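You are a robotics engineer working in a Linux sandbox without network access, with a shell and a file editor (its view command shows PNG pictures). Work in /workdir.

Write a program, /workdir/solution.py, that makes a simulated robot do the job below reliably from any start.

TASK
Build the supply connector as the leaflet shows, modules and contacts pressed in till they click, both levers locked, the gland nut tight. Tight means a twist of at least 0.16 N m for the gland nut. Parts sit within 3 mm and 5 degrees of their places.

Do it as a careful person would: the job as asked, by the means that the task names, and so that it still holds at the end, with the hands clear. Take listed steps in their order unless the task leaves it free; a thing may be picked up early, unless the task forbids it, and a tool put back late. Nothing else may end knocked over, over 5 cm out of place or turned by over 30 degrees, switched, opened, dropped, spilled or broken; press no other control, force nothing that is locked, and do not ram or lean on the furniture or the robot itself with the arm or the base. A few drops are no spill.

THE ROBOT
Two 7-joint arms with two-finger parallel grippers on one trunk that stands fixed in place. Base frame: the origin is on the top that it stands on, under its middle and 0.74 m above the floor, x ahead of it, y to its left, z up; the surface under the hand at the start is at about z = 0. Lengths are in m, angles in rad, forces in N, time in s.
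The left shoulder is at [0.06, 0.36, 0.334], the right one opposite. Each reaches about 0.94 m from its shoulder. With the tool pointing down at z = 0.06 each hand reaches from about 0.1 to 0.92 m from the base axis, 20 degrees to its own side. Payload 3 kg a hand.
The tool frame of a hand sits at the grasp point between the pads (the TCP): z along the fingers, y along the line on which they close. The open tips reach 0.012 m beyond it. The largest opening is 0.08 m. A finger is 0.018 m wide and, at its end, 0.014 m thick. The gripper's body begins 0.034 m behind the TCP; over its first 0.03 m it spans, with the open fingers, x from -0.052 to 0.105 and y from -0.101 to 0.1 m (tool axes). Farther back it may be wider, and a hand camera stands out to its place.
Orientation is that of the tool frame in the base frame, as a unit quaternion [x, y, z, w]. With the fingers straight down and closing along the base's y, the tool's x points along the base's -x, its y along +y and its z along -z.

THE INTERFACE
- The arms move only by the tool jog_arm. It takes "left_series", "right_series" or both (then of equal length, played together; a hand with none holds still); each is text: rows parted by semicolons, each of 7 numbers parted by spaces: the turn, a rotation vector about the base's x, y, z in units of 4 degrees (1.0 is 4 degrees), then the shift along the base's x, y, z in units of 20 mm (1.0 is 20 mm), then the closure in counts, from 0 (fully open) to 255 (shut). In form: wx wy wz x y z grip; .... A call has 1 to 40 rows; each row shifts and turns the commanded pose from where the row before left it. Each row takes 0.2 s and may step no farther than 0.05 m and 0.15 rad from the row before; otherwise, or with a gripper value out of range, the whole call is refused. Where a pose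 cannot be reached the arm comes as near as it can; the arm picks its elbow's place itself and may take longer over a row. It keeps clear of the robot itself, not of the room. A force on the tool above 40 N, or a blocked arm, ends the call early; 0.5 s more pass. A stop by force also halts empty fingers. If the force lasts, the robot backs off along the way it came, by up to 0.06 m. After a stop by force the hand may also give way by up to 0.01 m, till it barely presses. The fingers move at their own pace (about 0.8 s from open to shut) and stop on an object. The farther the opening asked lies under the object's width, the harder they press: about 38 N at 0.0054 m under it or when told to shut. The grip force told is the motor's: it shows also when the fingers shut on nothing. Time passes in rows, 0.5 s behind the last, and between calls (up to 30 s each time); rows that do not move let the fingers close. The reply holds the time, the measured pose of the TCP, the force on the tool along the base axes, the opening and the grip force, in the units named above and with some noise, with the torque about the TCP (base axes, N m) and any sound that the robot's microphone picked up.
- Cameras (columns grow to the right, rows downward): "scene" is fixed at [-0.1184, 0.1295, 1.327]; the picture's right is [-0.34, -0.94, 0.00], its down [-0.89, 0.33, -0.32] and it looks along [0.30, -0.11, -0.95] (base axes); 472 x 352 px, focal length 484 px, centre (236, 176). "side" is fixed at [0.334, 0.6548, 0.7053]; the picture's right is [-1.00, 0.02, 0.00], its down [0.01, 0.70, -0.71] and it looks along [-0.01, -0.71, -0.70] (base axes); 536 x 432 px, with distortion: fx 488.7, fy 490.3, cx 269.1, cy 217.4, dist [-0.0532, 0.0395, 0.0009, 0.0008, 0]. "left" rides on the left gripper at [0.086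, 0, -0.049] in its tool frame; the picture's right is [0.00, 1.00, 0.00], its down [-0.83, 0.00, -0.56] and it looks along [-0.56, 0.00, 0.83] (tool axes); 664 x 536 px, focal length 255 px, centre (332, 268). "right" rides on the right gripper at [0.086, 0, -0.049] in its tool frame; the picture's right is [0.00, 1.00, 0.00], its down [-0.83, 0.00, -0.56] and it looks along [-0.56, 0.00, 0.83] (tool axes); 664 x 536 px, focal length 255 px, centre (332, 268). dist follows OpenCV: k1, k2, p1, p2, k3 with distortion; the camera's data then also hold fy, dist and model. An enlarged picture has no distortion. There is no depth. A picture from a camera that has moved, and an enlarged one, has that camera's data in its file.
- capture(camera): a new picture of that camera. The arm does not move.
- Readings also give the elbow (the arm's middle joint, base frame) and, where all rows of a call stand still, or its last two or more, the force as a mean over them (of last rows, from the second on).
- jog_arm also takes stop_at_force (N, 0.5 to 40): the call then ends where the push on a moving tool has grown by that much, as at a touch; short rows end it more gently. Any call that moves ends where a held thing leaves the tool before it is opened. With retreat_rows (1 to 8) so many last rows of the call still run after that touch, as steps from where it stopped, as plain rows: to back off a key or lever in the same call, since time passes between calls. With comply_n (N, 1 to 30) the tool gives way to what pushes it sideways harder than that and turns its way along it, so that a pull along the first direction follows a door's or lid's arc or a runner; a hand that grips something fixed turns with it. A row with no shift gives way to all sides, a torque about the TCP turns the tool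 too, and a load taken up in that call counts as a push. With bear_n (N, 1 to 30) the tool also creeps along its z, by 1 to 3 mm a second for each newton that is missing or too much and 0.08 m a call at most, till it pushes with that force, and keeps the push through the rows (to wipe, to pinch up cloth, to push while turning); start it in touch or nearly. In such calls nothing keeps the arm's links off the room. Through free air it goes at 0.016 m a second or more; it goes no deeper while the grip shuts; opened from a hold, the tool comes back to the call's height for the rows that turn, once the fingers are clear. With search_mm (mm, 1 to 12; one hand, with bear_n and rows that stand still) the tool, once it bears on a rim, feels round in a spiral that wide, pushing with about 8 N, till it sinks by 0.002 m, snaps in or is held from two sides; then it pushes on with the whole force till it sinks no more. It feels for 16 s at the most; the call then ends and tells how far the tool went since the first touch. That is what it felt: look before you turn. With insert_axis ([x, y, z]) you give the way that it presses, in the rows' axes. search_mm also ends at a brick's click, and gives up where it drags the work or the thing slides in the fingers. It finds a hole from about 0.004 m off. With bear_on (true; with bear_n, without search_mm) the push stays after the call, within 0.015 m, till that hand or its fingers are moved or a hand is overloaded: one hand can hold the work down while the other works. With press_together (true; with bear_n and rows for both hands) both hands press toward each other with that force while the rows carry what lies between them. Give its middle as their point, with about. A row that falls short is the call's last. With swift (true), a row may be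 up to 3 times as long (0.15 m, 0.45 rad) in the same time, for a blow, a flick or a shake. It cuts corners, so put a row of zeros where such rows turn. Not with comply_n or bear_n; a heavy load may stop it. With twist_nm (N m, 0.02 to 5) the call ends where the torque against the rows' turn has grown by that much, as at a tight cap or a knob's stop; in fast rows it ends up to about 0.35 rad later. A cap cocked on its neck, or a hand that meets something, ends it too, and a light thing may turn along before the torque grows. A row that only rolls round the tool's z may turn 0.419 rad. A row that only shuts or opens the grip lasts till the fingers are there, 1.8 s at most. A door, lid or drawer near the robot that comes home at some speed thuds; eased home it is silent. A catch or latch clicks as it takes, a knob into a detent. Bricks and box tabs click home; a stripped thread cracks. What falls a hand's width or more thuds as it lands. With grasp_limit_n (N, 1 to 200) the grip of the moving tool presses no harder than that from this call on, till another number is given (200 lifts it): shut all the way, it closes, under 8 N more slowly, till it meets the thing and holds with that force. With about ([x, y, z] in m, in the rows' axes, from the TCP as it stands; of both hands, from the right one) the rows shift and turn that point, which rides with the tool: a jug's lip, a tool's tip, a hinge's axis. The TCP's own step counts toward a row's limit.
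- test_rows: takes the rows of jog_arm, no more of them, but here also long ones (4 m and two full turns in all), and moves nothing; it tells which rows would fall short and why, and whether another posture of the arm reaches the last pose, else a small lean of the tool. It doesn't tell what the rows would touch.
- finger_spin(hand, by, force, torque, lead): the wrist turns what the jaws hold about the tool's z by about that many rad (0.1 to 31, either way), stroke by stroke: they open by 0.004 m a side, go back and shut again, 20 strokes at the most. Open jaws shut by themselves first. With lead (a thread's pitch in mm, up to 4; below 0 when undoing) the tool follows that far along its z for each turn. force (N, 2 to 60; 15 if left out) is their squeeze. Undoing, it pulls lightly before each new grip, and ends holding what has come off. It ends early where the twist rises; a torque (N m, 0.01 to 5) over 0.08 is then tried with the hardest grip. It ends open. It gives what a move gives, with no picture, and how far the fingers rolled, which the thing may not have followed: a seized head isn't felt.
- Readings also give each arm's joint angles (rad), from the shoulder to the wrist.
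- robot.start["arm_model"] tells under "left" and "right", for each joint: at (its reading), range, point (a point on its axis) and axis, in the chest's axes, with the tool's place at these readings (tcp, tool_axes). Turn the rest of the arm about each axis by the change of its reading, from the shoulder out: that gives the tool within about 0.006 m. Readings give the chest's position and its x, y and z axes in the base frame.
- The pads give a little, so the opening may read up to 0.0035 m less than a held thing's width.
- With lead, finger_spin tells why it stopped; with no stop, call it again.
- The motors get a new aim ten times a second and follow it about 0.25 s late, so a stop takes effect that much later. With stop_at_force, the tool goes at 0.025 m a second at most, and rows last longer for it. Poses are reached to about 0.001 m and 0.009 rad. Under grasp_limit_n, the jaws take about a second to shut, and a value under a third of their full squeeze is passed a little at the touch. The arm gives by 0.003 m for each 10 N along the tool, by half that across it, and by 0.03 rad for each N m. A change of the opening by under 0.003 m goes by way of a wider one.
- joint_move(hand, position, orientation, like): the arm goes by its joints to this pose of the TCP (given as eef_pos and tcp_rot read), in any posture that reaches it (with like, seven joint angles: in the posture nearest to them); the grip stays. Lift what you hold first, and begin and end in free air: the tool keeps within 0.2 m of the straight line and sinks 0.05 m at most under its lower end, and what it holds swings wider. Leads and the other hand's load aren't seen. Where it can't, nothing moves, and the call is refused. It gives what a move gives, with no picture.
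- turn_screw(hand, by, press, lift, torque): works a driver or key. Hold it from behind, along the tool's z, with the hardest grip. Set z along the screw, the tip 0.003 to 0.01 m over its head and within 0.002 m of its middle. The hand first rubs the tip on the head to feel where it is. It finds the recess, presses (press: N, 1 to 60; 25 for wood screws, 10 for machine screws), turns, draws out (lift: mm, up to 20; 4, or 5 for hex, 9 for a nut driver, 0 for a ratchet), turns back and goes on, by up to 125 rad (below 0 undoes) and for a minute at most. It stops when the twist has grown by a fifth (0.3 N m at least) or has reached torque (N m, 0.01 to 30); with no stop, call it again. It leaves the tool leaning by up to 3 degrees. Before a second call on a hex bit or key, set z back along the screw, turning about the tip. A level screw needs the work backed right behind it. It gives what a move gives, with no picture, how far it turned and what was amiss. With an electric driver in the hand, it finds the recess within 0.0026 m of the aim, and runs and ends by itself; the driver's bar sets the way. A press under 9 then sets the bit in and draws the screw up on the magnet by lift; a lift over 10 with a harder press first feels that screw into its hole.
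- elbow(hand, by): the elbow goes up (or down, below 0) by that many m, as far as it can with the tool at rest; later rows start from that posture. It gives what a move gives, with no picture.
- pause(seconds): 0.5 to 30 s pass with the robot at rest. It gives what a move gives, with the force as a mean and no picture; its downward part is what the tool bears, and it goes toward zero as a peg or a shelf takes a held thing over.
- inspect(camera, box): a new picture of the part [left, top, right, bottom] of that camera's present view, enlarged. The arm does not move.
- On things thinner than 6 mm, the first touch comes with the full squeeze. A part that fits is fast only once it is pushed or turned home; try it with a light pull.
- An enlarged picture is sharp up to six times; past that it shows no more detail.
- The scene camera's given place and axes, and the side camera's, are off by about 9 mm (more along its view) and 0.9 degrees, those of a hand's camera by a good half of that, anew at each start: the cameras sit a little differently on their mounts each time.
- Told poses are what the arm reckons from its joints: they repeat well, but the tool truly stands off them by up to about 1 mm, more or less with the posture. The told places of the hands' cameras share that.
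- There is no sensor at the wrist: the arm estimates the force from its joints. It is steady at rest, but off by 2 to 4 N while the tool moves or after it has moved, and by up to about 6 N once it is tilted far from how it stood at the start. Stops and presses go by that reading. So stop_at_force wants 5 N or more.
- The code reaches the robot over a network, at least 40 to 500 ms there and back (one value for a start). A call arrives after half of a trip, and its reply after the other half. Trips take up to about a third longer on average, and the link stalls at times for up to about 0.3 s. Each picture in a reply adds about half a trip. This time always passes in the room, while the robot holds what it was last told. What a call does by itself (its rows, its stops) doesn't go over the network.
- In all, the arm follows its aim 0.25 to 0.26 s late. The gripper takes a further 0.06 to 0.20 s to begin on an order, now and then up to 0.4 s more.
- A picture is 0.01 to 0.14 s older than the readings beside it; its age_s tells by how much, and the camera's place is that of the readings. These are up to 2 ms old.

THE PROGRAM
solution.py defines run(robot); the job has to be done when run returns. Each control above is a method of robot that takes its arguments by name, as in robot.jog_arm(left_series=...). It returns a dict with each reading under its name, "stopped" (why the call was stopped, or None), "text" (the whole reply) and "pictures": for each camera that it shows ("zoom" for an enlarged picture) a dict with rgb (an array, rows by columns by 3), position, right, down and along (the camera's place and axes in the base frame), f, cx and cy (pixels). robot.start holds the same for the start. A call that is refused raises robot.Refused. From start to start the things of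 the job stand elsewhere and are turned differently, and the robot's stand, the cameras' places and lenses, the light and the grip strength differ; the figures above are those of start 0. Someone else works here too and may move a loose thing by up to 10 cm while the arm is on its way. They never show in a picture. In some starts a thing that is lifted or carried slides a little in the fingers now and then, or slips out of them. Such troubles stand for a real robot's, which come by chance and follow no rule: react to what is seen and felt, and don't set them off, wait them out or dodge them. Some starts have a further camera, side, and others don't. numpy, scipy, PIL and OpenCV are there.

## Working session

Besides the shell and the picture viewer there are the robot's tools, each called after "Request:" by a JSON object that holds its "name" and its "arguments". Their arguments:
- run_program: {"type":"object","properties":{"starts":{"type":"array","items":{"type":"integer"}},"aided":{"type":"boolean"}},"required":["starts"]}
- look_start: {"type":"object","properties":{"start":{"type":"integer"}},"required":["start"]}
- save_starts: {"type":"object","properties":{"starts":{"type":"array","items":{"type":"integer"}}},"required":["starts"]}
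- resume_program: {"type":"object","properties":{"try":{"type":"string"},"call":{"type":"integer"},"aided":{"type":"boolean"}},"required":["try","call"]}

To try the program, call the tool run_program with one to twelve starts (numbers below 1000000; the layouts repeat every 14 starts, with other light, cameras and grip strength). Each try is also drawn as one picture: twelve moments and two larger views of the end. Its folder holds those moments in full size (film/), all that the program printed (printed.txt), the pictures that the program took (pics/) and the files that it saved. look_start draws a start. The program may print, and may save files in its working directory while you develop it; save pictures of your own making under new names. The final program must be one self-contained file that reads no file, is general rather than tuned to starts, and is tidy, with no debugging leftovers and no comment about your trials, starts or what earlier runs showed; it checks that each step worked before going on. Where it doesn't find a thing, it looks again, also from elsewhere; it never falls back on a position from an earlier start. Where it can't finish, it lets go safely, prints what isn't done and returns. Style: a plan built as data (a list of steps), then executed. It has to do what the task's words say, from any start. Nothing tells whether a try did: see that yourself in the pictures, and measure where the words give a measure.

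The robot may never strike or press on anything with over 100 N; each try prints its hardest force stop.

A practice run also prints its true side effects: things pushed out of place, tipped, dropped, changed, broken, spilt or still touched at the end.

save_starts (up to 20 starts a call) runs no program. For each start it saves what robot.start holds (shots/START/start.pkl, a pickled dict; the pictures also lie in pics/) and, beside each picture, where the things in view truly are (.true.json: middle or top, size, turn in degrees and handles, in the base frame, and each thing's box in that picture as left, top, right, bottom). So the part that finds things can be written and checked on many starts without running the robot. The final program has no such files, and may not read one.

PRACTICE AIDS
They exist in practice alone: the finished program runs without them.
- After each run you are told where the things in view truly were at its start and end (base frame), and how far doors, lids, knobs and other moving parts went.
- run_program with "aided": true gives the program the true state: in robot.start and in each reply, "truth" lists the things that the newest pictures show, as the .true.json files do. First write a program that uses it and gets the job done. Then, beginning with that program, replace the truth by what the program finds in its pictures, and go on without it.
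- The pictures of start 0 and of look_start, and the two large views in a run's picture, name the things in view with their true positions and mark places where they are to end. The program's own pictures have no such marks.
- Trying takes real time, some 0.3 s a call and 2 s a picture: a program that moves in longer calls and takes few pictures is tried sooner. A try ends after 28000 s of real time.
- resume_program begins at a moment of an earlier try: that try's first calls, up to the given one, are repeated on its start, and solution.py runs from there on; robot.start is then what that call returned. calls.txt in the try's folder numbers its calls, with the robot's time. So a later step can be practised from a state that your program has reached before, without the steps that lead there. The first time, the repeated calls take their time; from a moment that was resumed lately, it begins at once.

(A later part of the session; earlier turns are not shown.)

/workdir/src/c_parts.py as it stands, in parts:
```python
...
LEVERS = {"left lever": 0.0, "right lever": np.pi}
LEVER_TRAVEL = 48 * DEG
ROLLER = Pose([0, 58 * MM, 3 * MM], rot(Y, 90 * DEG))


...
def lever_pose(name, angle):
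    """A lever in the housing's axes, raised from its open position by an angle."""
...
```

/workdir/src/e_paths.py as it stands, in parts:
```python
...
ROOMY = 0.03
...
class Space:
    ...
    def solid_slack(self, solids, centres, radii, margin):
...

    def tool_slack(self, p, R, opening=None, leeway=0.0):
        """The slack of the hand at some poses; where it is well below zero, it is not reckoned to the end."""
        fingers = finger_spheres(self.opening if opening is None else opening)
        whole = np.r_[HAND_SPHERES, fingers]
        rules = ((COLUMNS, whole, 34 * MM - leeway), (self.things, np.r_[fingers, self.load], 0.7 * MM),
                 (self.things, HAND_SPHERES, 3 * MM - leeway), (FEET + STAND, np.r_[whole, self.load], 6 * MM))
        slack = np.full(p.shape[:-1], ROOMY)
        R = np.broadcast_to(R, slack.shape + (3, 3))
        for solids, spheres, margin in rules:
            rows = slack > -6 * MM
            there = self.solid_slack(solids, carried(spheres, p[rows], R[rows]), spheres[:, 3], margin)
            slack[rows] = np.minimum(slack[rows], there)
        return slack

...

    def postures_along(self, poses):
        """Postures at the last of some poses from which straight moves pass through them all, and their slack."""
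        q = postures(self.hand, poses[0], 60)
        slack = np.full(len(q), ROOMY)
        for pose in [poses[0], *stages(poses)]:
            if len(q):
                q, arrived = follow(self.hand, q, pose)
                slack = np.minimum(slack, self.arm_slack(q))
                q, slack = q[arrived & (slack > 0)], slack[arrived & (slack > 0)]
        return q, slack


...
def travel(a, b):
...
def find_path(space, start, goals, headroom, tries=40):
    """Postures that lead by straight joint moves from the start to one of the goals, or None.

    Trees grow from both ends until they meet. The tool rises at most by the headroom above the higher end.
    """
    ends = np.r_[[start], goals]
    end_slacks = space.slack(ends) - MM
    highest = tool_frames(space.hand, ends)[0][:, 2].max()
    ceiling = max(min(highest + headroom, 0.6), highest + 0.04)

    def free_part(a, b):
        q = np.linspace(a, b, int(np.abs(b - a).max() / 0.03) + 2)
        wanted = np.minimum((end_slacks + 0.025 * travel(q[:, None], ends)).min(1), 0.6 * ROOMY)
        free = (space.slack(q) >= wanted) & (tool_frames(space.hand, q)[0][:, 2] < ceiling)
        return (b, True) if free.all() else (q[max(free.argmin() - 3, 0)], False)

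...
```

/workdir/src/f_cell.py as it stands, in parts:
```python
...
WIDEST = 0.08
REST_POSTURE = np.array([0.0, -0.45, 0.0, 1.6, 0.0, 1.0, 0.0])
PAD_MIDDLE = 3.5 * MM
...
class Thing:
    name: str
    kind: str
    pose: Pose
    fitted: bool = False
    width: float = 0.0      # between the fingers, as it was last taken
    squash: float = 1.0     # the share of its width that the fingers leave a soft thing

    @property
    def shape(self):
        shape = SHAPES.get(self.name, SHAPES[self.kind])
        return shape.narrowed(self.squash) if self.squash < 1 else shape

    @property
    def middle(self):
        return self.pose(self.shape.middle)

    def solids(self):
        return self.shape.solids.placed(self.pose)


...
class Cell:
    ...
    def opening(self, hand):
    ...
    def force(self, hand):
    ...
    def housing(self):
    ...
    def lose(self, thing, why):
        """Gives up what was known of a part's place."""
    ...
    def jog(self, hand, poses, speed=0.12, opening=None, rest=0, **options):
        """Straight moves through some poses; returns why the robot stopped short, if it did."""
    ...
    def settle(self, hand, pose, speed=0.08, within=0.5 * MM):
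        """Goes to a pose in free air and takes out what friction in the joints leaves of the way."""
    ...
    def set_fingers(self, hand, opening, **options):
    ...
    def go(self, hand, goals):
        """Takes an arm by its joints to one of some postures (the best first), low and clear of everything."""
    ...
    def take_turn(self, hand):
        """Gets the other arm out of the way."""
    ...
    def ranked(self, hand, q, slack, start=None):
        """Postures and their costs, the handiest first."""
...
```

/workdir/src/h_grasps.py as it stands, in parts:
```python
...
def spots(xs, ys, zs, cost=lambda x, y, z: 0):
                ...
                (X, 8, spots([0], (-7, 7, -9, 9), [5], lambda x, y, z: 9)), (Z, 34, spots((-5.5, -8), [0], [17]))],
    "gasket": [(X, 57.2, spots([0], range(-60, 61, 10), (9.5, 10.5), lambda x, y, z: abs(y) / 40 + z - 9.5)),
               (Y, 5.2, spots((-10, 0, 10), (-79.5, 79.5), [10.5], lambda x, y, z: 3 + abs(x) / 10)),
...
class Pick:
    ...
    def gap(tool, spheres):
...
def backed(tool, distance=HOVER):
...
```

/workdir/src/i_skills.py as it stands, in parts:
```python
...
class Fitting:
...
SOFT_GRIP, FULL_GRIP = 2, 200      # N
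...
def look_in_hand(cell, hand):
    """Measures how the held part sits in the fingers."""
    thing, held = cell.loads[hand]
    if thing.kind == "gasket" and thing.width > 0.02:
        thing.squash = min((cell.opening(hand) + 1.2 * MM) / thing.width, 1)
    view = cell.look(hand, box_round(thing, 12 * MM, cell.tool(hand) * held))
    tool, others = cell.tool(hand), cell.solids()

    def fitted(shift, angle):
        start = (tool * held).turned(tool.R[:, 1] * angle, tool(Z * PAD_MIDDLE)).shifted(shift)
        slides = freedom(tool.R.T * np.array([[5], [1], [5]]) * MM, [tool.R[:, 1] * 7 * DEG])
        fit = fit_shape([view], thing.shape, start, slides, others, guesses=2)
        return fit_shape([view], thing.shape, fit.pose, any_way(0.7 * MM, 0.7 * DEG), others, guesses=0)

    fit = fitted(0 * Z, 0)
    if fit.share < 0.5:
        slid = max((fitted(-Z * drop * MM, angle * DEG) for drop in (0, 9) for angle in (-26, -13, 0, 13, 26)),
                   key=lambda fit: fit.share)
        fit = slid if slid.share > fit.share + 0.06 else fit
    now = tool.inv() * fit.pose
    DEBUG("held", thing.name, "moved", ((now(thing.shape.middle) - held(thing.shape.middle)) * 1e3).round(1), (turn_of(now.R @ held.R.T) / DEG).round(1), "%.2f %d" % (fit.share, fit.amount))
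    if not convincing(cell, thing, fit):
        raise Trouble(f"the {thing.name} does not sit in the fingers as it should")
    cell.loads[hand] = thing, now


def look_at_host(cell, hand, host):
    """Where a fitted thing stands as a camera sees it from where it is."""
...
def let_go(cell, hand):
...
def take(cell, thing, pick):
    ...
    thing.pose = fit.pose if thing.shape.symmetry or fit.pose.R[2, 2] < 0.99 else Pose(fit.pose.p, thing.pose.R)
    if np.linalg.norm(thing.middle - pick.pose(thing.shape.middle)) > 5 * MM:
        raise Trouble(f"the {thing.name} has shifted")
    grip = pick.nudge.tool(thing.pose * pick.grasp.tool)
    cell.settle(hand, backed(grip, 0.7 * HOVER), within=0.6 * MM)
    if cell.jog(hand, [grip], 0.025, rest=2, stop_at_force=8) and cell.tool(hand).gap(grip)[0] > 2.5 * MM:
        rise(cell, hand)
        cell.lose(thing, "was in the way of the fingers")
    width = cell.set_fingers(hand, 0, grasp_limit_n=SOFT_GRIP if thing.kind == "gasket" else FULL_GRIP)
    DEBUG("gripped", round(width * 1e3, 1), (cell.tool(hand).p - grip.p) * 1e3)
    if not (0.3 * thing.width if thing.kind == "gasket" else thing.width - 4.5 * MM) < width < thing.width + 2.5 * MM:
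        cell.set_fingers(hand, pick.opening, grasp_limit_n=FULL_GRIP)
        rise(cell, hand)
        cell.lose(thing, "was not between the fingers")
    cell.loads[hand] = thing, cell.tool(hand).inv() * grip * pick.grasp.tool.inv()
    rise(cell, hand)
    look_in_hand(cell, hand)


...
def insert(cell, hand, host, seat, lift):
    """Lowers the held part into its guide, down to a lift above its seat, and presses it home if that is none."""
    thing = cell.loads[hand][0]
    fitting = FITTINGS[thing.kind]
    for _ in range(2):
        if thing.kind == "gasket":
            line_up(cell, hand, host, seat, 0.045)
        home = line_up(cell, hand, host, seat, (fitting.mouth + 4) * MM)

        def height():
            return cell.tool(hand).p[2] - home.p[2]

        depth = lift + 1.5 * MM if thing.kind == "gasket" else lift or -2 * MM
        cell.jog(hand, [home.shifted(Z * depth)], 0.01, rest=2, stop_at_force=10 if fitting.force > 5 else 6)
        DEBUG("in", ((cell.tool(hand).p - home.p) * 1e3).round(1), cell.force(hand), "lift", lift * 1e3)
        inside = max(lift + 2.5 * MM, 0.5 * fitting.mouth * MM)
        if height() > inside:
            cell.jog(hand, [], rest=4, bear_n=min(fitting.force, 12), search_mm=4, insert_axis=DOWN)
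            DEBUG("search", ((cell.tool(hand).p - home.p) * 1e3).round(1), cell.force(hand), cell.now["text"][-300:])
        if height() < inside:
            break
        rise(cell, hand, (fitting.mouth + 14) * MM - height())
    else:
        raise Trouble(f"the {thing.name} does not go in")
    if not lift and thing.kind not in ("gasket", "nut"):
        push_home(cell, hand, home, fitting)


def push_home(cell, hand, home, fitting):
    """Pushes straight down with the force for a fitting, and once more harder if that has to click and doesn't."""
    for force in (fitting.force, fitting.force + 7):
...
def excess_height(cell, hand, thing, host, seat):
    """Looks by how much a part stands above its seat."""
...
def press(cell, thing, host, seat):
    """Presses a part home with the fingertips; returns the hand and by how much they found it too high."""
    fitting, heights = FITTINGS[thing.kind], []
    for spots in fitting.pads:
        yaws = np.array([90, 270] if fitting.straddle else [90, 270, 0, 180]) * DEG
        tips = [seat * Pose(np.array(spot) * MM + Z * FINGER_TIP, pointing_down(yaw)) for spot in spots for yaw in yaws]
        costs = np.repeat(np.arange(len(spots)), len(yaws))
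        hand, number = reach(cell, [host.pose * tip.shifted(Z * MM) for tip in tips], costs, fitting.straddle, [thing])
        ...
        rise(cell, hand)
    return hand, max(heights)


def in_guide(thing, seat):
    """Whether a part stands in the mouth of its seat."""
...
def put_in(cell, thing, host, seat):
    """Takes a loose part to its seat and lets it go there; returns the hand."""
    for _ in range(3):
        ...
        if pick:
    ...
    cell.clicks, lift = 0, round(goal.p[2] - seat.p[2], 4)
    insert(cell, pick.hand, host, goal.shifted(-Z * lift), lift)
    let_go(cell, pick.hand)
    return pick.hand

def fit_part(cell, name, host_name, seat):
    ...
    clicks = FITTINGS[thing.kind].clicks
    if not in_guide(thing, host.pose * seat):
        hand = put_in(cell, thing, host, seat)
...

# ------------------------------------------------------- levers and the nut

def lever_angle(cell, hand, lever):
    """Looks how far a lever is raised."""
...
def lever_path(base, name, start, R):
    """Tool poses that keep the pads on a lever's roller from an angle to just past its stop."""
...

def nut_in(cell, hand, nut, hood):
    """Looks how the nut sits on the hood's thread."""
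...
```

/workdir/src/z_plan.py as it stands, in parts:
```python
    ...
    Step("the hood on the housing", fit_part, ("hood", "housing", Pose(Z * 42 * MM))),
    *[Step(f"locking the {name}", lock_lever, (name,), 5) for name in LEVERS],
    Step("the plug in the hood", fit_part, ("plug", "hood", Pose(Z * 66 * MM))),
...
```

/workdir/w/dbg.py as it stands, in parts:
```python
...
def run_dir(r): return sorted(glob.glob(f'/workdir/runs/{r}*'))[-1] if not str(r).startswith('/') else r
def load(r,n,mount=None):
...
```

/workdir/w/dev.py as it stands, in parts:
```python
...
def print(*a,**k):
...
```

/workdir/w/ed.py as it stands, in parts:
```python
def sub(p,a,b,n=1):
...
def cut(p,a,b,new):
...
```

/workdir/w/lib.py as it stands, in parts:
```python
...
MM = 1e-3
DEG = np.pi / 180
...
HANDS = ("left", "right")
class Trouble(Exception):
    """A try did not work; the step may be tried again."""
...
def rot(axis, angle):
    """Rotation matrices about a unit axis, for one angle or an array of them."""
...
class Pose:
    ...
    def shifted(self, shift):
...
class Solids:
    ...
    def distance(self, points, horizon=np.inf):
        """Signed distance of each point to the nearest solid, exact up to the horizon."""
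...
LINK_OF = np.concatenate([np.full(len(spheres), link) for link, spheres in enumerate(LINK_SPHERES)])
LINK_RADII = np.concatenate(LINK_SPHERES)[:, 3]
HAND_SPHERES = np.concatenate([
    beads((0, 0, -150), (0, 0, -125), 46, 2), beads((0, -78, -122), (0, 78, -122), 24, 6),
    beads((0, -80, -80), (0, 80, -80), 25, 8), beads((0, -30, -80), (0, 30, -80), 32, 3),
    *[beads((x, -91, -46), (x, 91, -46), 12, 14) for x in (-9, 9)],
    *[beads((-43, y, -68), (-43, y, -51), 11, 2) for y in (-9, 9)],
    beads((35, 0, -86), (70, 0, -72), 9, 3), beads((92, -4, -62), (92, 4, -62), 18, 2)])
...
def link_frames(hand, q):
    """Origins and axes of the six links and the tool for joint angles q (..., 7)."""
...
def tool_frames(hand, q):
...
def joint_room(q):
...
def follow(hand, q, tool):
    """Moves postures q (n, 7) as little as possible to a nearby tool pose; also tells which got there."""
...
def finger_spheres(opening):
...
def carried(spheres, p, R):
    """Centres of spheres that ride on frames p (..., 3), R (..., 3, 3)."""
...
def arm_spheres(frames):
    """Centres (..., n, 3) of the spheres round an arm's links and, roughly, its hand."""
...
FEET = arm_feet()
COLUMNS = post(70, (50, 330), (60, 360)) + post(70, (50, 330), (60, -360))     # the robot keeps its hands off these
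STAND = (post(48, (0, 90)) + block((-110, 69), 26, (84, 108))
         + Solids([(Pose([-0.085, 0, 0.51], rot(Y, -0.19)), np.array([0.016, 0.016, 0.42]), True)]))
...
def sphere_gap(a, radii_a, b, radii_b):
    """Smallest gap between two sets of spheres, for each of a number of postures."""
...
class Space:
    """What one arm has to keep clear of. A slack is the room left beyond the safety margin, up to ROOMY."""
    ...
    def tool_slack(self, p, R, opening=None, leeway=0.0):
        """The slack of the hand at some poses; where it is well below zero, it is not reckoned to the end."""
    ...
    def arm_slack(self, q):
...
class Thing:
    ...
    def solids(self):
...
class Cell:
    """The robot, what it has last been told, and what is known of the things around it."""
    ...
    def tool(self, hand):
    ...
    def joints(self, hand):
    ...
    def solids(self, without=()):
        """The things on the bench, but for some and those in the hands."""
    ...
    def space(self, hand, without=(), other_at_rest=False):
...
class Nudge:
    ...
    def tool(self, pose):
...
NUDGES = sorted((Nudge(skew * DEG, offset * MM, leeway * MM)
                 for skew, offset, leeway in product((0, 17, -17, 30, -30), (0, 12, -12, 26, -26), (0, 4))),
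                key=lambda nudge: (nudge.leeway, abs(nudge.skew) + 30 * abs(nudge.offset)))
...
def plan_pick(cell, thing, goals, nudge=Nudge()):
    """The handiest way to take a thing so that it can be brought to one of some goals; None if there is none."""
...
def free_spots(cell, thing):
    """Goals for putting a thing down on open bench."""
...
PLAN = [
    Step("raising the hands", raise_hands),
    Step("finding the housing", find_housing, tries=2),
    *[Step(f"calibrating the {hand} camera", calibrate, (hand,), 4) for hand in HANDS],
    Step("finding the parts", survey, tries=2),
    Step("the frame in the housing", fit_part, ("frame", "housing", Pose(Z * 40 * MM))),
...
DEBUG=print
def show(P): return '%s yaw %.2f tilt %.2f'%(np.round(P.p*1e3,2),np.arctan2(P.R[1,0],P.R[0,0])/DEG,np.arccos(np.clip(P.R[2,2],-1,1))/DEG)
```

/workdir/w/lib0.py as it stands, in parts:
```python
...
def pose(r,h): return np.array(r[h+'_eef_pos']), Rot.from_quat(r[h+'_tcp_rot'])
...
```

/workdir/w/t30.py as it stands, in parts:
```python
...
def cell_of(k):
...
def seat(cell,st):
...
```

```bash
cd /workdir && grep -h "^EXC from" runs/03[3-9]*/calls.log | sed 's/feet links.*self/self/' | cut -c10-330; sed -n '/the plug in the hood 0/,/the plug in the hood 2/p' runs/039_start54/calls.log | grep "^[0-9]* t=.*joint_move" | sed 's/F \[.*\] open.* q / q /' | cut -c1-170; sed -n '/the plug in the hood 2/,/loose/p' runs/039_start54/calls.log | grep "^[0-9]* t=.*joint_move" | sed 's/F \[.*\] open.* q / q /' | cut -c1-170
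```

```text
[1.742, -1.508, -0.925, 2.894, -0.595, 1.213, 0.23] to [2.078, -1.634, -1.566, 2.986, -1.122, 1.609, 0.427]  self {(0, 5): '51@29', (0, 6): '43@29', (1, 4): '60@29', (1, 5): '158@29', (1, 6): '130@29', (2, 6): '240@29', (4, 6): '19@0'} room 51@29
[1.895, -1.529, -1.232, 2.943, -0.829, 1.377, 0.3] to [2.078, -1.634, -1.566, 2.986, -1.122, 1.609, 0.427]  self {(0, 5): '51@29', (0, 6): '43@29', (1, 4): '60@29', (1, 5): '158@29', (1, 6): '130@29', (2, 6): '240@29', (4, 6): '19@4'} room 51@29
[1.986, -1.562, -1.389, 2.964, -0.962, 1.48, 0.36] to [2.078, -1.634, -1.566, 2.986, -1.122, 1.609, 0.427]  self {(0, 5): '51@29', (0, 6): '43@29', (1, 4): '60@29', (1, 5): '158@29', (1, 6): '130@29', (2, 6): '240@29', (4, 6): '19@12'} room 51@29
[1.986, -1.562, -1.389, 2.964, -0.962, 1.48, 0.36] to [2.032, -1.598, -1.478, 2.975, -1.042, 1.545, 0.394]  self {(0, 5): '55@29', (0, 6): '48@29', (1, 4): '65@29', (1, 5): '161@29', (1, 6): '130@29', (2, 6): '245@29', (4, 6): '19@1'} room 62@29
[0.607, 0.183, -0.922, 2.751, -2.665, -0.314, -1.091] to [0.704, -0.262, -0.664, 2.836, -1.624, 0.31, -1.295]  self {(0, 5): '76@0', (0, 6): '98@0', (1, 4): '78@29', (1, 5): '145@0', (1, 6): '165@0', (2, 6): '262@0', (4, 6): '11@0'} room 197@0
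[0.445, 0.005, 0.51, 2.714, -1.398, -0.07, 0.972] to [0.634, 0.078, -0.071, 2.646, -2.53, -0.364, 1.562]  self {(0, 5): '161@29', (0, 6): '154@29', (1, 4): '85@0', (1, 5): '153@28', (1, 6): '147@29', (2, 6): '275@29', (4, 6): '19@4'} room 212@29
[-1.126, 0.379, 1.025, 2.909, -2.204, -0.138, 0.513] to [-1.361, -0.032, 1.197, 2.905, -1.245, 0.206, 0.456]  self {(0, 5): '130@0', (0, 6): '82@0', (1, 4): '-9@25', (1, 5): '27@0', (1, 6): '73@0', (2, 6): '274@0', (4, 6): '19@2'} room 128@0
[-1.126, 0.379, 1.025, 2.909, -2.204, -0.138, 0.513] to [-1.243, 0.174, 1.111, 2.907, -1.725, 0.034, 0.484]  self {(0, 5): '130@0', (0, 6): '82@0', (1, 4): '2@29', (1, 5): '27@0', (1, 6): '73@0', (2, 6): '274@0', (4, 6): '19@4'} room 128@0
[-1.126, 0.379, 1.025, 2.909, -2.204, -0.138, 0.513] to [-1.185, 0.276, 1.068, 2.908, -1.964, -0.052, 0.499]  self {(0, 5): '130@0', (0, 6): '82@0', (1, 4): '20@29', (1, 5): '27@0', (1, 6): '73@0', (2, 6): '274@0', (4, 6): '19@20'} room 128@0
[-1.15, 0.332, 1.049, 2.897, -2.135, -0.098, 0.562] to [-1.185, 0.276, 1.068, 2.908, -1.964, -0.052, 0.499]  self {(0, 5): '142@0', (0, 6): '96@0', (1, 4): '20@29', (1, 5): '35@0', (1, 6): '84@0', (2, 6): '282@0', (4, 6): '19@1'} room 129@29
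[-1.773, 0.134, 1.817, 2.831, -2.398, -0.344, 1.031] to [-1.873, -0.026, 1.779, 2.852, -1.483, -0.126, 0.867]  self {(0, 5): '144@0', (0, 6): '106@0', (1, 4): '3@25', (1, 5): '49@0', (1, 6): '75@0', (2, 6): '257@0', (4, 6): '19@1'} room 185@29
[-1.773, 0.134, 1.817, 2.831, -2.398, -0.344, 1.031] to [-1.823, 0.054, 1.798, 2.841, -1.941, -0.235, 0.949]  self {(0, 5): '144@0', (0, 6): '106@0', (1, 4): '12@29', (1, 5): '49@0', (1, 6): '75@0', (2, 6): '257@0', (4, 6): '19@2'} room 195@29
[-1.719, 0.108, 1.744, 2.819, -2.238, -0.281, 1.065] to [-1.823, 0.054, 1.798, 2.841, -1.941, -0.235, 0.949]  self {(0, 5): '156@0', (0, 6): '138@0', (1, 4): '12@29', (1, 5): '59@0', (1, 6): '96@0', (2, 6): '271@0', (4, 6): '19@15'} room 195@29
[-1.686, 0.089, 1.698, 2.813, -2.149, -0.255, 1.077] to [-1.823, 0.054, 1.798, 2.841, -1.941, -0.235, 0.949]  self {(0, 5): '164@0', (0, 6): '147@0', (1, 4): '12@29', (1, 5): '65@0', (1, 6): '104@0', (2, 6): '278@0', (4, 6): '19@11'} room 195@29
682 t=1120.8 joint_move right {} p [ 282.2 -220.3   90.5]  q [-1.15, 0.332, 1.049, 2.897, -2.135, -0.098, 0.562] drift 0.06 stops so far: 1, the hardest at 40 N
685 t=1127.1 joint_move right {} p [ 314.9 -220.3  136.4]  q [-1.719, 0.108, 1.744, 2.819, -2.238, -0.281, 1.065] drift 0.08 stops so far: 1, the hardest at 40 N
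686 t=1128.3 joint_move right {} p [ 331.3 -224.   134.2]  q [-1.686, 0.089, 1.698, 2.813, -2.149, -0.255, 1.077] drift 0.08 stops so far: 1, the hardest at 40 N
689 t=1134.8 joint_move right {} p [ 422.  -231.4  150. ]  q [-2.051, 0.033, 2.073, 2.758, -1.695, -0.141, 1.44] drift 0.17 stops so far: 1, the hardest at 40 N
690 t=1136.9 joint_move right {} p [ 454.8 -400.5  100.3]  q [-2.225, -0.15, 2.07, 2.791, -0.787, 0.082, 1.164] drift 0.03 stops so far: 1, the hardest at 40 N
691 t=1139.2 joint_move right {} p [ 346.4 -547.2   78.8]  q [-2.178, -0.339, 1.857, 2.854, 0.272, 0.304, 0.75] drift 0.02 stops so far: 1, the hardest at 40 N
692 t=1141.4 joint_move right {} p [ 253.2 -587.2   81.4]  q [-2.171, -0.529, 1.665, 2.909, 1.267, 0.555, 0.374] drift 0.03 stops so far: 1, the hardest at 40 N
```

```bash
cd /workdir/w && cat mock.py t30.py | head -70; cat > t46.py <<'E'
from t30 import *
import dbg
def cell_at(r,tag):
    d,calls,n,now,pics=pickle.load(open(dbg.run_dir(r)+'/s%s.pkl'%tag,'rb'))
    def dec(x):
        if isinstance(x,dict): return {k:dec(v) for k,v in x.items()}
        if isinstance(x,tuple):
            if x[0]=='Pose': return Pose(x[1],x[2])
            if x[0]=='Thing': return Thing(**dec(x[1]))
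            return tuple(dec(v) for v in x[1])
        return x
    class R: start={**now,'pictures':pics}; Refused=RuntimeError
    cell=Cell(R); cell.__dict__.update(dec(d)); return cell
if __name__=='__main__':
  for tag in ('18_0','18_1'):
    cell=cell_at('039',tag); sp=cell.space('right'); q=cell.joints('right')[None]
    print(q,sp.arm_slack(q),sp.tool_slack(*tool_frames('right',q)), cell.tool('right').p)
    c=arm_spheres(link_frames('right',q))[0]
    for n,t in list(cell.things.items()):
        d=t.solids().distance(c)-LINK_RADII
        if d[LINK_OF<6].min()<.03: print(n,[int(d[LINK_OF==k].min()*1e3) for k in range(7)])
    print([int((FEET.distance(c)-LINK_RADII)[LINK_OF==k].min()*1e3) for k in range(7)])
E
python t46.py
```

```text
import pickle, numpy as np
from lib import *
class Mock:
    class Refused(Exception): pass
    def __init__(s,k):
        s.start=pickle.load(open(f'/workdir/shots/{k}/start.pkl','rb')); s.r=dict(s.start); s.t=0
        s.q={h:np.array(s.r[h+'_joint angles']) for h in HANDS}; s.open={h:.08 for h in HANDS}
        import json,glob
        s.start['truth']=[t for f in glob.glob(f'/workdir/shots/{k}/pics/*.true.json') for t in json.load(open(f))['things']]
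        s.cmd={h:Pose(*tool_frames(h,s.q[h])) for h in HANDS}
    def reply(s,**k):
        r=dict(clock=s.t,stopped=None,text='',pictures={})
        for h in HANDS:
            p,R=tool_frames(h,s.q[h]); r.update({h+'_eef_pos':p.tolist(),h+'_tcp_rot':Rotation.from_matrix(R).as_quat().tolist(),h+'_joint angles':s.q[h].round(3).tolist(),h+'_opening':s.open[h],h+'_grasp_force':0,h+'_contact_force':[0,0,0]})
        r.update(k); return r
    def joint_move(s,hand,position,orientation,like):
        s.t+=1.3+1.3*np.abs(s.q[hand]-like).max(); s.q[hand]=np.array(like); s.cmd[hand]=Pose(*tool_frames(hand,s.q[hand])); return s.reply()
    def jog_arm(s,left_series=None,right_series=None,**k):
        h='left' if left_series else 'right'
        for row in (left_series or right_series).split(';'):
            v=np.array(row.split(),float); c=s.cmd[h]; assert np.linalg.norm(v[3:6])*.02<=.05 and np.linalg.norm(v[:3])*4*DEG<=.15
            s.cmd[h]=Pose(c.p+v[3:6]*.02,turn(v[:3]*4*DEG)@c.R); q,ok=follow(h,s.q[h][None],s.cmd[h]); s.q[h]=q[0]; s.open[h]=.08*(1-v[6]/255); s.t+=.2
            if joint_room(q[0])<0 or not ok[0]: return s.reply(text='hand out of reach')
        return s.reply()
    def pic(s,h,box=(0,0,664,536)):
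        c=Pose(*tool_frames(h,s.q[h]))*CAMERA; z=664/(box[2]-box[0])
        return dict(rgb=np.zeros((536,664,3),np.uint8),position=c.p,right=c.R[:,0],down=c.R[:,1],along=c.R[:,2],f=254.9*z,cx=(332-box[0])*z,cy=(268-box[1])*z)
    def capture(s,camera): return dict(text='',pictures={camera:s.pic(camera)})
    def inspect(s,camera,box): return dict(text='',pictures={'zoom':s.pic(camera,box)})
from dbg import *
from mock import Mock
import lib
def cell_of(k):
    r=Mock(k); cell=Cell(r); L=pickle.load(open('/workdir/w/layouts.pkl','rb'))[k]
    for n,(a,p,R) in L.items():
        n={'contact':'first contact','contact2':'second contact'}.get(n,n); cell.things[n]=Thing(n,a,Pose(p,R),a in('housing','leaflet'))
    cell.searching=False; cell.set_housing(cell.housing)
    for h in HANDS: r.q[h]=REST_POSTURE.copy()
    cell.note(r.reply())
    return cell
def seat(cell,st):
    n,h,s=st.arguments; cell.things[n].pose=cell.things[h].pose*s; cell.things[n].fitted=True
if __name__=='__main__':
    cell=cell_of(12)
    for st in PLAN[5:14]: seat(cell,st)
    g=cell.things['gasket']; print(show(g.pose))
    goals=seat_goals(g,cell.housing*Pose(Z*.036))
    sp=cell.space('left',[g],True); opts=grasps('gasket'); print(len(opts))
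    starts=twins(g,g.pose)
    tk=np.stack([room_costs(sp,opts,starts,p) for p in PLAYS],2); lv=room_costs(sp,opts,goals.poses,LETTING_GO)
    print(np.isfinite(tk).any((1,2)).sum(),np.isfinite(lv).any(1).sum())
    for o,a,b in list(zip(opts,tk,lv))[:60:2]: print(show(o.tool),a.min().round(2),b.min().round(2))
[[-1.126  0.379  1.026  2.911 -2.204 -0.138  0.513]] [0.0014] [0.0227] [ 0.2569 -0.2066  0.0949]
[-57, 129, 323, 339, 91, 141, 82]
[[-1.773  0.134  1.817  2.831 -2.4   -0.344  1.033]] [0.024] [0.03] [ 0.2825 -0.2202  0.1405]
[-57, 129, 336, 383, 176, 184, 108]
```

```bash
cd /workdir/w && cat > t47.py <<'E'
from dbg import *
import re
G=[]
for f in glob.glob('/workdir/runs/03[3-9]*/calls.log'):
    prev={}
    for l in open(f):
        m=re.match(r'\d+ t=\S+ joint_move (\w+) .* q (\[.*?\]) drift',l)
        if m:
            h=m[1]; q=np.array(eval(m[2])); c=arm_spheres(link_frames(h,q))
            G.append([1e3*sphere_gap(c[LINK_OF==i],LINK_RADII[LINK_OF==i],c[LINK_OF==j],LINK_RADII[LINK_OF==j]) for i,j in((1,4),(0,4),(1,5),(1,6),(0,5),(0,6))])
print(len(G)); print(np.sort(np.array(G),0)[:14].round().T)
E
python t47.py
```

```text
914
[[ 34.  38.  38.  41.  51.  70.  71.  71.  72.  73.  73.  75.  76.  78.]
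 [  6.  32.  44.  46.  46.  55.  62.  66.  71.  82.  88. 102. 106. 132.]
 [ 25.  35.  59.  65.  65.  65.  69.  70.  76.  76.  77.  81.  85.  86.]
 [ 43.  44.  46.  50.  50.  54.  58.  59.  66.  67.  68.  70.  71.  73.]
 [ 60.  70.  82.  82.  93.  97.  98.  99. 101. 116. 120. 129. 131. 133.]
 [ 49.  51.  59.  59.  60.  61.  62.  62.  62.  63.  63.  66.  66.  70.]]
```

```bash
cd /workdir/w && cat ed.py && python - <<'E'
from ed import *
cut('i_skills.py','def lever_angle(cell, hand, lever):','def nut_in(','''def lever_path(base, name, R, angles):
    """Tool poses that keep the pads on a lever's roller at some angles."""
    return [Pose((base * lever_pose(name, angle)).p - R[:, 2] * PAD_MIDDLE, R) for angle in angles]


def reach_lever(cell, lever, start):
    """Brings an open hand before a lever that is raised by an angle; returns the hand and its axes."""
    outward, options = cell.housing.R @ rot(Z, LEVERS[lever.name]) @ Y, []
    for hand, lean, side in product(HANDS, np.radians([25, 15, 35, 45, 55]), (1, -1)):
        along, closing = -Z * np.cos(lean) - outward * np.sin(lean), side * np.cross(outward, Z)
        R = np.c_[np.cross(closing, along), closing, along]
        path = lever_path(cell.housing, lever.name, R, np.linspace(LEVER_TRAVEL, start, 5))
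        path = [backed(path[0], 0.04), *path, backed(path[-1])]
        space = cell.space(hand, [lever], other_at_rest=True)
        slack = space.tool_slack(np.array([tool.p for tool in path]), R, WIDEST).min()
        q, cost = cell.ranked(hand, *space.postures_along(path), REST_POSTURE) if slack > 0 else ((), ())
        if len(q):
            options.append((0.5 * cost[0] + 3 * abs(lean - 25 * DEG) + 3 * MM / (slack + MM), len(options), hand, R, q))
    if not options:
        raise Trouble(f"no hand can get at the {lever.name}")
    _, _, hand, R, q = sorted(options)[cell.tries // 2 % len(options)]
    cell.take_turn(hand)
    cell.set_fingers(hand, WIDEST, grasp_limit_n=FULL_GRIP)
    cell.go(hand, q)
    return hand, R


def grips_lever(cell, hand):
    return abs(cell.set_fingers(hand, 0) - LEVER_WIDTH) < 5 * MM


def lock_lever(cell, name):
    """Takes a lever by the ends of its roller, swings it up to its stop and feels that it stays there."""
    lever, start = cell.things[name], (0, 1, 0, 0.5)[cell.tries % 4] * LEVER_TRAVEL
    hand, R = reach_lever(cell, lever, start)
    base = look_at_host(cell, hand, cell.things["housing"])
    angles = np.arange(start, LEVER_TRAVEL + 9 * DEG, 4 * DEG)
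    path, locked = lever_path(base, name, R, angles), False
    cell.settle(hand, backed(path[0], 0.035))
    cell.jog(hand, [path[0]], 0.025, rest=2, stop_at_force=8)
    if cell.tool(hand).gap(path[0])[0] < 4 * MM and grips_lever(cell, hand):
        unloaded = cell.force(hand)
        if not cell.jog(hand, path[:-4], 0.025, stop_at_force=30):
            cell.jog(hand, path[-4:], 0.008, rest=2, stop_at_force=20)
        angle = angles[np.argmin([cell.tool(hand).gap(tool)[0] for tool in path])]
        at_stop = cell.stopped or np.linalg.norm(cell.force(hand) - unloaded) > 10
        DEBUG("swung", ((cell.tool(hand).p - path[-3].p) * 1e3).round(1), cell.force(hand), cell.opening(hand), angle / DEG, at_stop)
        lever.pose, cell.aims[hand] = cell.housing * lever_pose(name, min(angle, LEVER_TRAVEL)), cell.tool(hand)
        cell.set_fingers(hand, WIDEST)
        locked = at_stop and angle > LEVER_TRAVEL - 6 * DEG and grips_lever(cell, hand)
    cell.set_fingers(hand, WIDEST)
    cell.jog(hand, [backed(cell.tool(hand), 0.04)], 0.06, rest=2)
    if not locked:
        raise Trouble(f"the {name} is not locked")


''')
sub('i_skills.py','''        if not cell.jog(hand, path[:-4], 0.025, stop_at_force=30):
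            cell.jog(hand, path[-4:], 0.008, rest=2, stop_at_force=20)
''','''        stopped = (cell.jog(hand, path[:-4], 0.025, stop_at_force=30)
                   or cell.jog(hand, path[-4:], 0.008, rest=2, stop_at_force=20))
''')
sub('i_skills.py','at_stop = cell.stopped or','at_stop = stopped or')
sub('c_parts.py','LEVER_TRAVEL = 48 * DEG\n','LEVER_TRAVEL = 48 * DEG\nLEVER_WIDTH = 67 * MM\n')
sub('z_plan.py','lock_lever, (name,), 5)','lock_lever, (name,), 6)')

# seating
sub('i_skills.py','''    """Lowers the held part into its guide, down to a lift above its seat, and presses it home if that is none."""
''','''    """Lowers the held part into its guide, down to a lift above its seat, and presses it home if that is none.

    Returns by how much the hand felt it too high; a soft part tells nothing.
    """
''')
sub('i_skills.py','''        push_home(cell, hand, home, fitting)


def push_home''','''        push_home(cell, hand, home, fitting)
    return np.inf if thing.kind == "gasket" else height()


def push_home''')
sub('i_skills.py','''returns the hand and by how much they found it too high."""''','''returns the hand and by how much each press found it too high."""''')
sub('i_skills.py','    return hand, max(heights)','    return hand, np.array(heights)')
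sub('i_skills.py','''lets it go there; returns the hand."""''','''lets it go there; returns the hand and by how much it felt too high."""''')
sub('i_skills.py','''    insert(cell, pick.hand, host, goal.shifted(-Z * lift), lift)
    let_go(cell, pick.hand)
    return pick.hand''','''    felt = insert(cell, pick.hand, host, goal.shifted(-Z * lift), lift)
    let_go(cell, pick.hand)
    return pick.hand, felt''')
cut('i_skills.py','    if not in_guide(thing, host.pose * seat):','# ------------------------------------------------------- levers','''    if thing.jammed or not in_guide(thing, host.pose * seat):
        thing.jammed = False
        hand, felt = put_in(cell, thing, host, seat)
        seen = excess_height(cell, hand, thing, host, seat)
        thing.fitted = cell.clicks > 0 and seen < 6 * MM if clicks else max(felt, seen) < 2 * MM
    thing.pose = host.pose * seat
    if thing.fitted:
        return
    hand, felt = press(cell, thing, host, seat)
    if felt.min() < -3.2 * MM:
        cell.lose(thing, "is not in its seat")
    seen = excess_height(cell, hand, thing, host, seat)
    excess = (felt.max() + max(seen, 0)) / 2
    thing.fitted = cell.clicks > 0 and seen < 6 * MM or excess < 1.2 * MM if clicks else excess < 2.2 * MM
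    thing.jammed = not thing.fitted and felt.max() > 5 * MM
    thing.pose = (host.pose * seat).shifted(Z * felt.mean() * thing.jammed)
    if not thing.fitted:
        raise Trouble(f"the {name} does not go home")


''')
sub('f_cell.py','''    fitted: bool = False
''','''    fitted: bool = False
    jammed: bool = False    # it stands askew in its seat and has to come out again
''')
# gasket grips
sub('h_grasps.py','spots([0], range(-60, 61, 10), (9.5, 10.5), lambda x, y, z: abs(y) / 40 + z - 9.5)','spots([0], range(-20, 21, 10), (9.5, 10.5), lambda x, y, z: abs(y) / 10 + z - 9.5)')
sub('i_skills.py','''    width = cell.set_fingers(hand, 0, grasp_limit_n=SOFT_GRIP if thing.kind == "gasket" else FULL_GRIP)''','''    width = cell.set_fingers(hand, 0, grasp_limit_n=SOFT_GRIP if thing.gives else FULL_GRIP)''')
sub('i_skills.py','''(0.3 * thing.width if thing.kind == "gasket" else thing.width - 4.5 * MM)''','''(0.3 * thing.width if thing.gives else max(thing.width - 4.5 * MM, 1.2 * MM))''')
sub('i_skills.py','''    if thing.kind == "gasket" and thing.width > 0.02:''','''    if thing.gives:''')
sub('f_cell.py','''    @property
    def middle(self):
        return self.pose(self.shape.middle)
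''','''    @property
    def gives(self):
        """Whether it squashes in the grip that it was last taken in."""
        return self.kind == "gasket" and self.width > 0.02

    @property
    def middle(self):
        return self.pose(self.shape.middle)
''')
# slack by kinds
cut('e_paths.py','    def tool_slack(self','    def postures_along','''    def tool_rules(self, opening=None, leeway=0.0):
        """Solids, the spheres on the hand that keep off them, and the margin between the two."""
        fingers = finger_spheres(self.opening if opening is None else opening)
        whole = np.r_[HAND_SPHERES, fingers]
        return ((COLUMNS, whole, 34 * MM - leeway), (self.things, np.r_[fingers, self.load], 0.7 * MM),
                (self.things, HAND_SPHERES, 3 * MM - leeway), (FEET + STAND, np.r_[whole, self.load], 6 * MM))

    def tool_slack(self, p, R, opening=None, leeway=0.0):
        """The slack of the hand at some poses; where it is below zero, it is not reckoned to the end."""
        slack = np.full(p.shape[:-1], ROOMY)
        R = np.broadcast_to(R, slack.shape + (3, 3))
        for solids, spheres, margin in self.tool_rules(opening, leeway):
            rows = slack > 0
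            there = self.solid_slack(solids, carried(spheres, p[rows], R[rows]), spheres[:, 3], margin)
            slack[rows] = np.minimum(slack[rows], there)
        return slack

    def arm_slacks(self, q):
        centres = arm_spheres(link_frames(self.hand, q))
        links, outer, moving = (LINK_OF > 0) & (LINK_OF < 6), (LINK_OF > 1) & (LINK_OF < 6), LINK_OF > 0
        inner, far = LINK_OF < 2, LINK_OF > 3
        return [self.solid_slack(self.things, centres[:, links], LINK_RADII[links], 30 * MM),
                self.solid_slack(STAND, centres[:, outer], LINK_RADII[outer], 40 * MM),
                self.solid_slack(FEET, centres[:, outer], LINK_RADII[outer], 40 * MM),
                sphere_gap(centres[:, moving], LINK_RADII[moving], self.other_arm, LINK_RADII) - 40 * MM,
                sphere_gap(centres[:, inner], LINK_RADII[inner], centres[:, far], LINK_RADII[far]) - 27 * MM,
                (joint_room(q) - 0.04) * 0.2]

    def slacks(self, q):
        """For each posture (rows), its slack by each of the rules for the arm and the hand."""
        p, R = tool_frames(self.hand, q)
        of_hand = [self.solid_slack(solids, carried(spheres, p, R), spheres[:, 3], margin)
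                   for solids, spheres, margin in self.tool_rules()]
        return np.stack(self.arm_slacks(q) + of_hand, 1)

''')
sub('e_paths.py','slack = np.minimum(slack, self.arm_slack(q))','slack = np.minimum.reduce([slack, *self.arm_slacks(q)])')
sub('e_paths.py','end_slacks = space.slack(ends) - MM','end_slacks = space.slacks(ends) - MM')
sub('e_paths.py','''(end_slacks + 0.025 * travel(q[:, None], ends)).min(1), 0.6 * ROOMY)
        free = (space.slack(q) >= wanted) &''','''(end_slacks + 0.025 * travel(q[:, None], ends)[..., None]).min(1), 0.6 * ROOMY)
        free = (space.slacks(q) >= wanted).all(1) &''')
E
grep -n "arm_slack(\|\.slack(" ../src/*; ./build.sh; (python t31.py 0 1 2 3 4 5 6 > o1.txt 2>&1 &  python t31.py 7 8 9 10 11 12 13 > o2.txt 2>&1; wait); cat o1.txt o2.txt
```

```text
def sub(p,a,b,n=1):
    p='/workdir/src/'+p; s=open(p).read(); assert s.count(a)>=1,(p,a); open(p,'w').write(s.replace(a,b) if n==0 else s.replace(a,b,n))
def cut(p,a,b,new):
    p='/workdir/src/'+p; s=open(p).read(); i=s.index(a); j=s.index(b,i+1) if b else len(s); open(p,'w').write(s[:i]+new+s[j:])
0 fram:l0/w38+16/l0(12s) beig:r0/w30+16/l0 blue:l0/w30+16/l0 blac:r0/w30+16/l0 gree:r0/w30+16/l0 oran:r30/w30+16/l0 whit:l0/w30+16/l0 firs:l0/w11+16/l0(8s) seco:r0/w11+16/l0(4s) gask:l0/w57+16/l0(4s) hood:r0/w55+16/l0 plug:l0/w18+16/l2(4s) nut:r0/w34+16/l0(3s)
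1 fram:l0/w38+16/l0 beig:l0/w30+16/l0 blue:l0/w30+16/l0 blac:l0/w30+16/l0 gree:l15/w30+16/l0 oran:l0/w30+16/l0 whit:s0,0RE[l0/w18+16]l0/w30+16/l0 firs:l0/w11+16/l0(3s) seco:l35/w11+16/l0(3s) gask:r0/w57+16/l0 hood:r15/w55+16/l0 plug:r15/w18+16/l3(6s) nut:r15/w34+16/l0
2 fram:l0/w38+16/l0 beig:r30/w18+16/l0 blue:l0/w30+16/l0 blac:r0/w30+16/l0 gree:l0/w30+16/l0 oran:l0/w30+16/l0 whit:r15/w30+16/l0 firs:l0/w11+16/l0 seco:l0/w11+16/l0 gask:l0/w57+16/l0 hood:r0/w55+16/l0 plug:l15/w18+16/l3 nut:r15/w34+16/l0
3 fram:l0/w38+16/l0 beig:l15/w30+16/l0 blue:l0/w30+16/l0 blac:l0/w30+16/l0 gree:l0/w30+16/l0 oran:l0/w30+16/l0 whit:l0/w30+16/l0 firs:l0/w11+16/l0(4s) seco:r0/w11+16/l0(6s) gask:r15/w57+16/l5 hood:r15/w55+16/l0 plug:r15/w18+16/l3(5s) nut:r15/w34+16/l0
4 fram:l0/w38+16/l0 beig:l0/w30+16/l0 blue:l0/w30+16/l0 blac:l0/w30+16/l0 gree:s-17,0RE[r35/w30+16]l0/w30+16/l0 oran:l30/w30+16/l0 whit:l0/w30+16/l0 firs:l0/w11+16/l0(3s) seco:l15/w11+16/l0(3s) gask:r15/w57+16/l5 hood:l15/w55+16/l0 plug:r15/w18+16/l3(4s) nut:r15/w34+16/l0
5 fram:l0/w38+16/l0 beig:l0/w30+16/l0 blue:l0/w30+16/l0 blac:l0/w30+16/l0 gree:l0/w30+16/l0 oran:l0/w30+16/l0 whit:l0/w30+16/l0 firs:l0/w11+16/l0(4s) seco:r15/w11+16/l0(4s) gask:s0,0RE[r0/w5+16]r0/w57+16/l0(5s) hood:r15/w55+16/l0 plug:r15/w18+16/l3(4s) nut:r15/w34+16/l0(3s)
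6 fram:l0/w38+16/l0 beig:l50/w30+16/l2 blue:l45/w30+16/l0 blac:l0/w30+16/l0 gree:l0/w30+16/l0 oran:s0,0RE[l0/w18+16]l0/w30+16/l0(3s) whit:l0/w30+16/l0 firs:l0/w11+16/l0 seco:l30/w11+16/l0 gask:r15/w57+16/l5 hood:r35/w55+16/l0 plug:r15/w18+16/l3(4s) nut:r15/w34+16/l0
7 fram:l0/w38+16/l0(12s) beig:r0/w18+16/l0 blue:l0/w30+16/l0 blac:l0/w30+16/l0 gree:l0/w30+16/l0 oran:s0,0RE[r0/w18+10]r0/w30+16/l0(7s) whit:l15/w30+16/l0 firs:l0/w11+16/l0(9s) seco:r50/w11+16/l0 gask:l0/w57+16/l0(3s) hood:r35/w27+16/l0(3s) plug:l0/w18+16/l2(3s) nut:r15/w34+16/l0(3s)
8 fram:l0/w38+16/l0 beig:r0/w30+16/l0 blue:l0/w30+16/l0 blac:r0/w30+16/l0 gree:r15/w30+16/l0 oran:r0/w30+16/l0 whit:l0/w30+16/l0 firs:r0/w11+16/l0(6s) seco:l0/w11+16/l0(3s) gask:l0/w57+16/l0 hood:r15/w27+16/l0 plug:l0/w18+16/l2(5s) nut:r0/w34+16/l0
9 fram:l0/w43+6/l0 beig:l0/w30+16/l0 blue:l0/w30+16/l0 blac:l15/w30+16/l0 gree:l0/w30+16/l0 oran:l30/w30+16/l0 whit:l0/w30+16/l0 firs:r0/w11+16/l0(4s) seco:IMPOSSIBLE(16s) gask:s0,0RE[l0/w5+16]l0/w57+16/l0(3s) hood:l0/w55+16/l0 plug:r0/w18+16/l2 nut:r0/w34+16/l0
10 fram:l0/w38+16/l0 beig:l0/w30+16/l0 blue:s0,0RE[l90/w36+16]l50/w30+16/l0 blac:r0/w30+16/l0 gree:r0/w30+16/l0 oran:l0/w30+16/l0 whit:l0/w30+16/l0 firs:l0/w11+16/l0(3s) seco:l0/w11+16/l0(3s) gask:l0/w57+16/l0 hood:r0/w55+16/l0 plug:r0/w18+16/l2 nut:l30/w34+16/l0
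11 fram:l0/w38+16/l0 beig:l0/w30+16/l0 blue:l0/w30+16/l0 blac:r15/w30+16/l0 gree:l0/w30+16/l0 oran:l0/w30+16/l0 whit:l0/w30+16/l0 firs:l0/w11+16/l0(4s) seco:l0/w11+16/l0(3s) gask:s0,0RE[l0/w5+16]l0/w57+16/l0(4s) hood:r0/w55+16/l0 plug:r0/w18+16/l2 nut:r0/w34+16/l0
12 fram:l0/w38+16/l0 beig:l0/w30+16/l0 blue:l0/w30+16/l0 blac:r0/w30+16/l0 gree:l0/w30+16/l0 oran:r0/w30+16/l0 whit:l0/w30+16/l0 firs:l0/w11+16/l0 seco:l0/w11+16/l0(4s) gask:s0,0RE[l35/w5+10]l0/w57+16/l0 hood:r0/w55+16/l0 plug:r15/w18+16/l3 nut:l0/w34+16/l0
13 fram:l0/w38+16/l0 beig:l35/w30+16/l0 blue:l0/w30+16/l0 blac:l0/w30+16/l0 gree:l0/w30+16/l0 oran:l0/w30+16/l0 whit:l0/w30+16/l0 firs:l0/w11+16/l0(3s) seco:l15/w11+16/l0(3s) gask:s0,0RE[r0/w5+16]r0/w57+16/l0(3s) hood:r40/w27+16/l0 plug:l0/w18+16/l2(4s) nut:r0/w34+16/l0
```

```bash
cd /workdir/w && cat t35.py | head -30; cat > t48.py <<'E'
from t30 import *
import time
lib.DEBUG=lambda *a:None
cell=cell_of(9)
for st in PLAN[5:13]: seat(cell,st)
th=cell.things['second contact']; print(show(th.pose),th.middle, th.pose.R[:,2])
for n,t in cell.things.items():
    if np.linalg.norm(t.middle-th.middle)<.25: print(n,show(t.pose))
orig=Space.arm_slacks
def loose(self,q):
    s=orig(self,q); s[0]=s[0]+.015; s[1]=s[1]+.025; s[4]=s[4]+.03; return s
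Space.arm_slacks=loose
goals=free_spots(cell,th); n=0
for nd in NUDGES:
    pk=plan_pick(cell,th,goals,nd)
    if pk:
        T=nd.tool(pk.pose*pk.grasp.tool); q,_=follow(pk.hand,pk.postures,backed(T)); q,_=follow(pk.hand,q,T)
        print(nd,pk.hand,show(T),pk.grasp.width); 
        print(np.c_[q,np.array(orig(cell.space(pk.hand,[th],True),q)).T*1e3][:4].round(2)); n+=1
        if n>2: break
E
python t48.py
```

```text
from t30 import *
import sys
def upto(k,n):
    cell=cell_of(k)
    for st in PLAN[5:]:
        if st.action is fit_part:
            if st.arguments[0]==n: break
            seat(cell,st)
    return cell,st
def parts(sp,p,R,op):
    f=finger_spheres(op)
    return [int(1e3*sp.solid_slack(S,carried(s,p,R),s[:,3],m)) for S,s,m in ((sp.things,HAND_SPHERES,3*MM),(sp.things,f,.7*MM),(COLUMNS,np.r_[HAND_SPHERES,f],34*MM),(FEET+STAND,np.r_[HAND_SPHERES,f],6*MM))]
if __name__=='__main__':
  for k,n in ((4,"green module"),(9,"second contact"),(9,"frame")):
    cell,st=upto(k,n); th=cell.things[n]; opts=grasps(th.kind); starts=twins(th,th.pose); sp={h:cell.space(h,[th],True) for h in HANDS}
    tk=room_costs(sp['left'],opts,starts,PLAYS[-1]); ok=np.argwhere(np.isfinite(tk))
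    print('==',k,n,len(opts),'tool ok',len(ok))
    if len(ok):
        res=[]
        for i,j in ok[np.random.default_rng(0).permutation(len(ok))[:60]]:
            T=starts[j]*opts[i].tool
            res.append((opts[i].cost,[len(sp[h].postures_along([T,T.shifted(Z*HOVER)])[0]) for h in HANDS],T,opts[i].width))
        print(' arm ok',sum(max(r[1])>0 for r in res),'of',len(res))
        for c,m,T,w in sorted(res,key=lambda r:(max(r[1])==0,r[0]))[:5]: print('  ',round(c,1),m,'along',T.R[:,2].round(2),'cam',T.R[:,0].round(2),w)
    else:
        res=[]
        for o in opts:
            for s in starts:
                T=s*o.tool
                if T.R[2,2]<-.4 and abs(T.R[2,1])<.4: res.append((parts(sp['left'],T.p,T.R,o.width+.006),T,o.width))
[ 164.7 -302.     5. ] yaw 1.00 tilt 90.00 [ 0.165  -0.3196  0.005 ] [ 0.0175 -0.9998  0.    ]
gasket [ 250. -309.   10.] yaw -4.00 tilt 0.00
hood [ 356. -267.    0.] yaw -177.00 tilt 0.00
second contact [ 164.7 -302.     5. ] yaw 1.00 tilt 90.00
rest [ 250. -308.    0.] yaw -4.00 tilt 0.00
right lever [ 255. -148.   26.] yaw 180.00 tilt 90.00
Nudge(skew=-0.29670597283903605, offset=-0.012, leeway=0.004) right [ 176.28 -307.44   16.01] yaw -106.00 tilt 125.00 0.008
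[[ -0.19   0.6    0.77   2.83  -0.98   1.19   0.42  -0.35  30.    30.   320.44  15.47  32.98]
 [ -0.42   0.77   0.91   2.81  -1.11   1.37   0.51  -0.35  30.    30.   320.44   9.49  36.95]
 [  0.03   0.5    0.61   2.85  -0.87   1.07   0.34  -0.35  30.    30.   320.44  21.48  29.62]
 [  0.32   0.42   0.39   2.87  -0.74   0.96   0.24  -0.35  30.    30.   320.44  21.48  26.1 ]]
```

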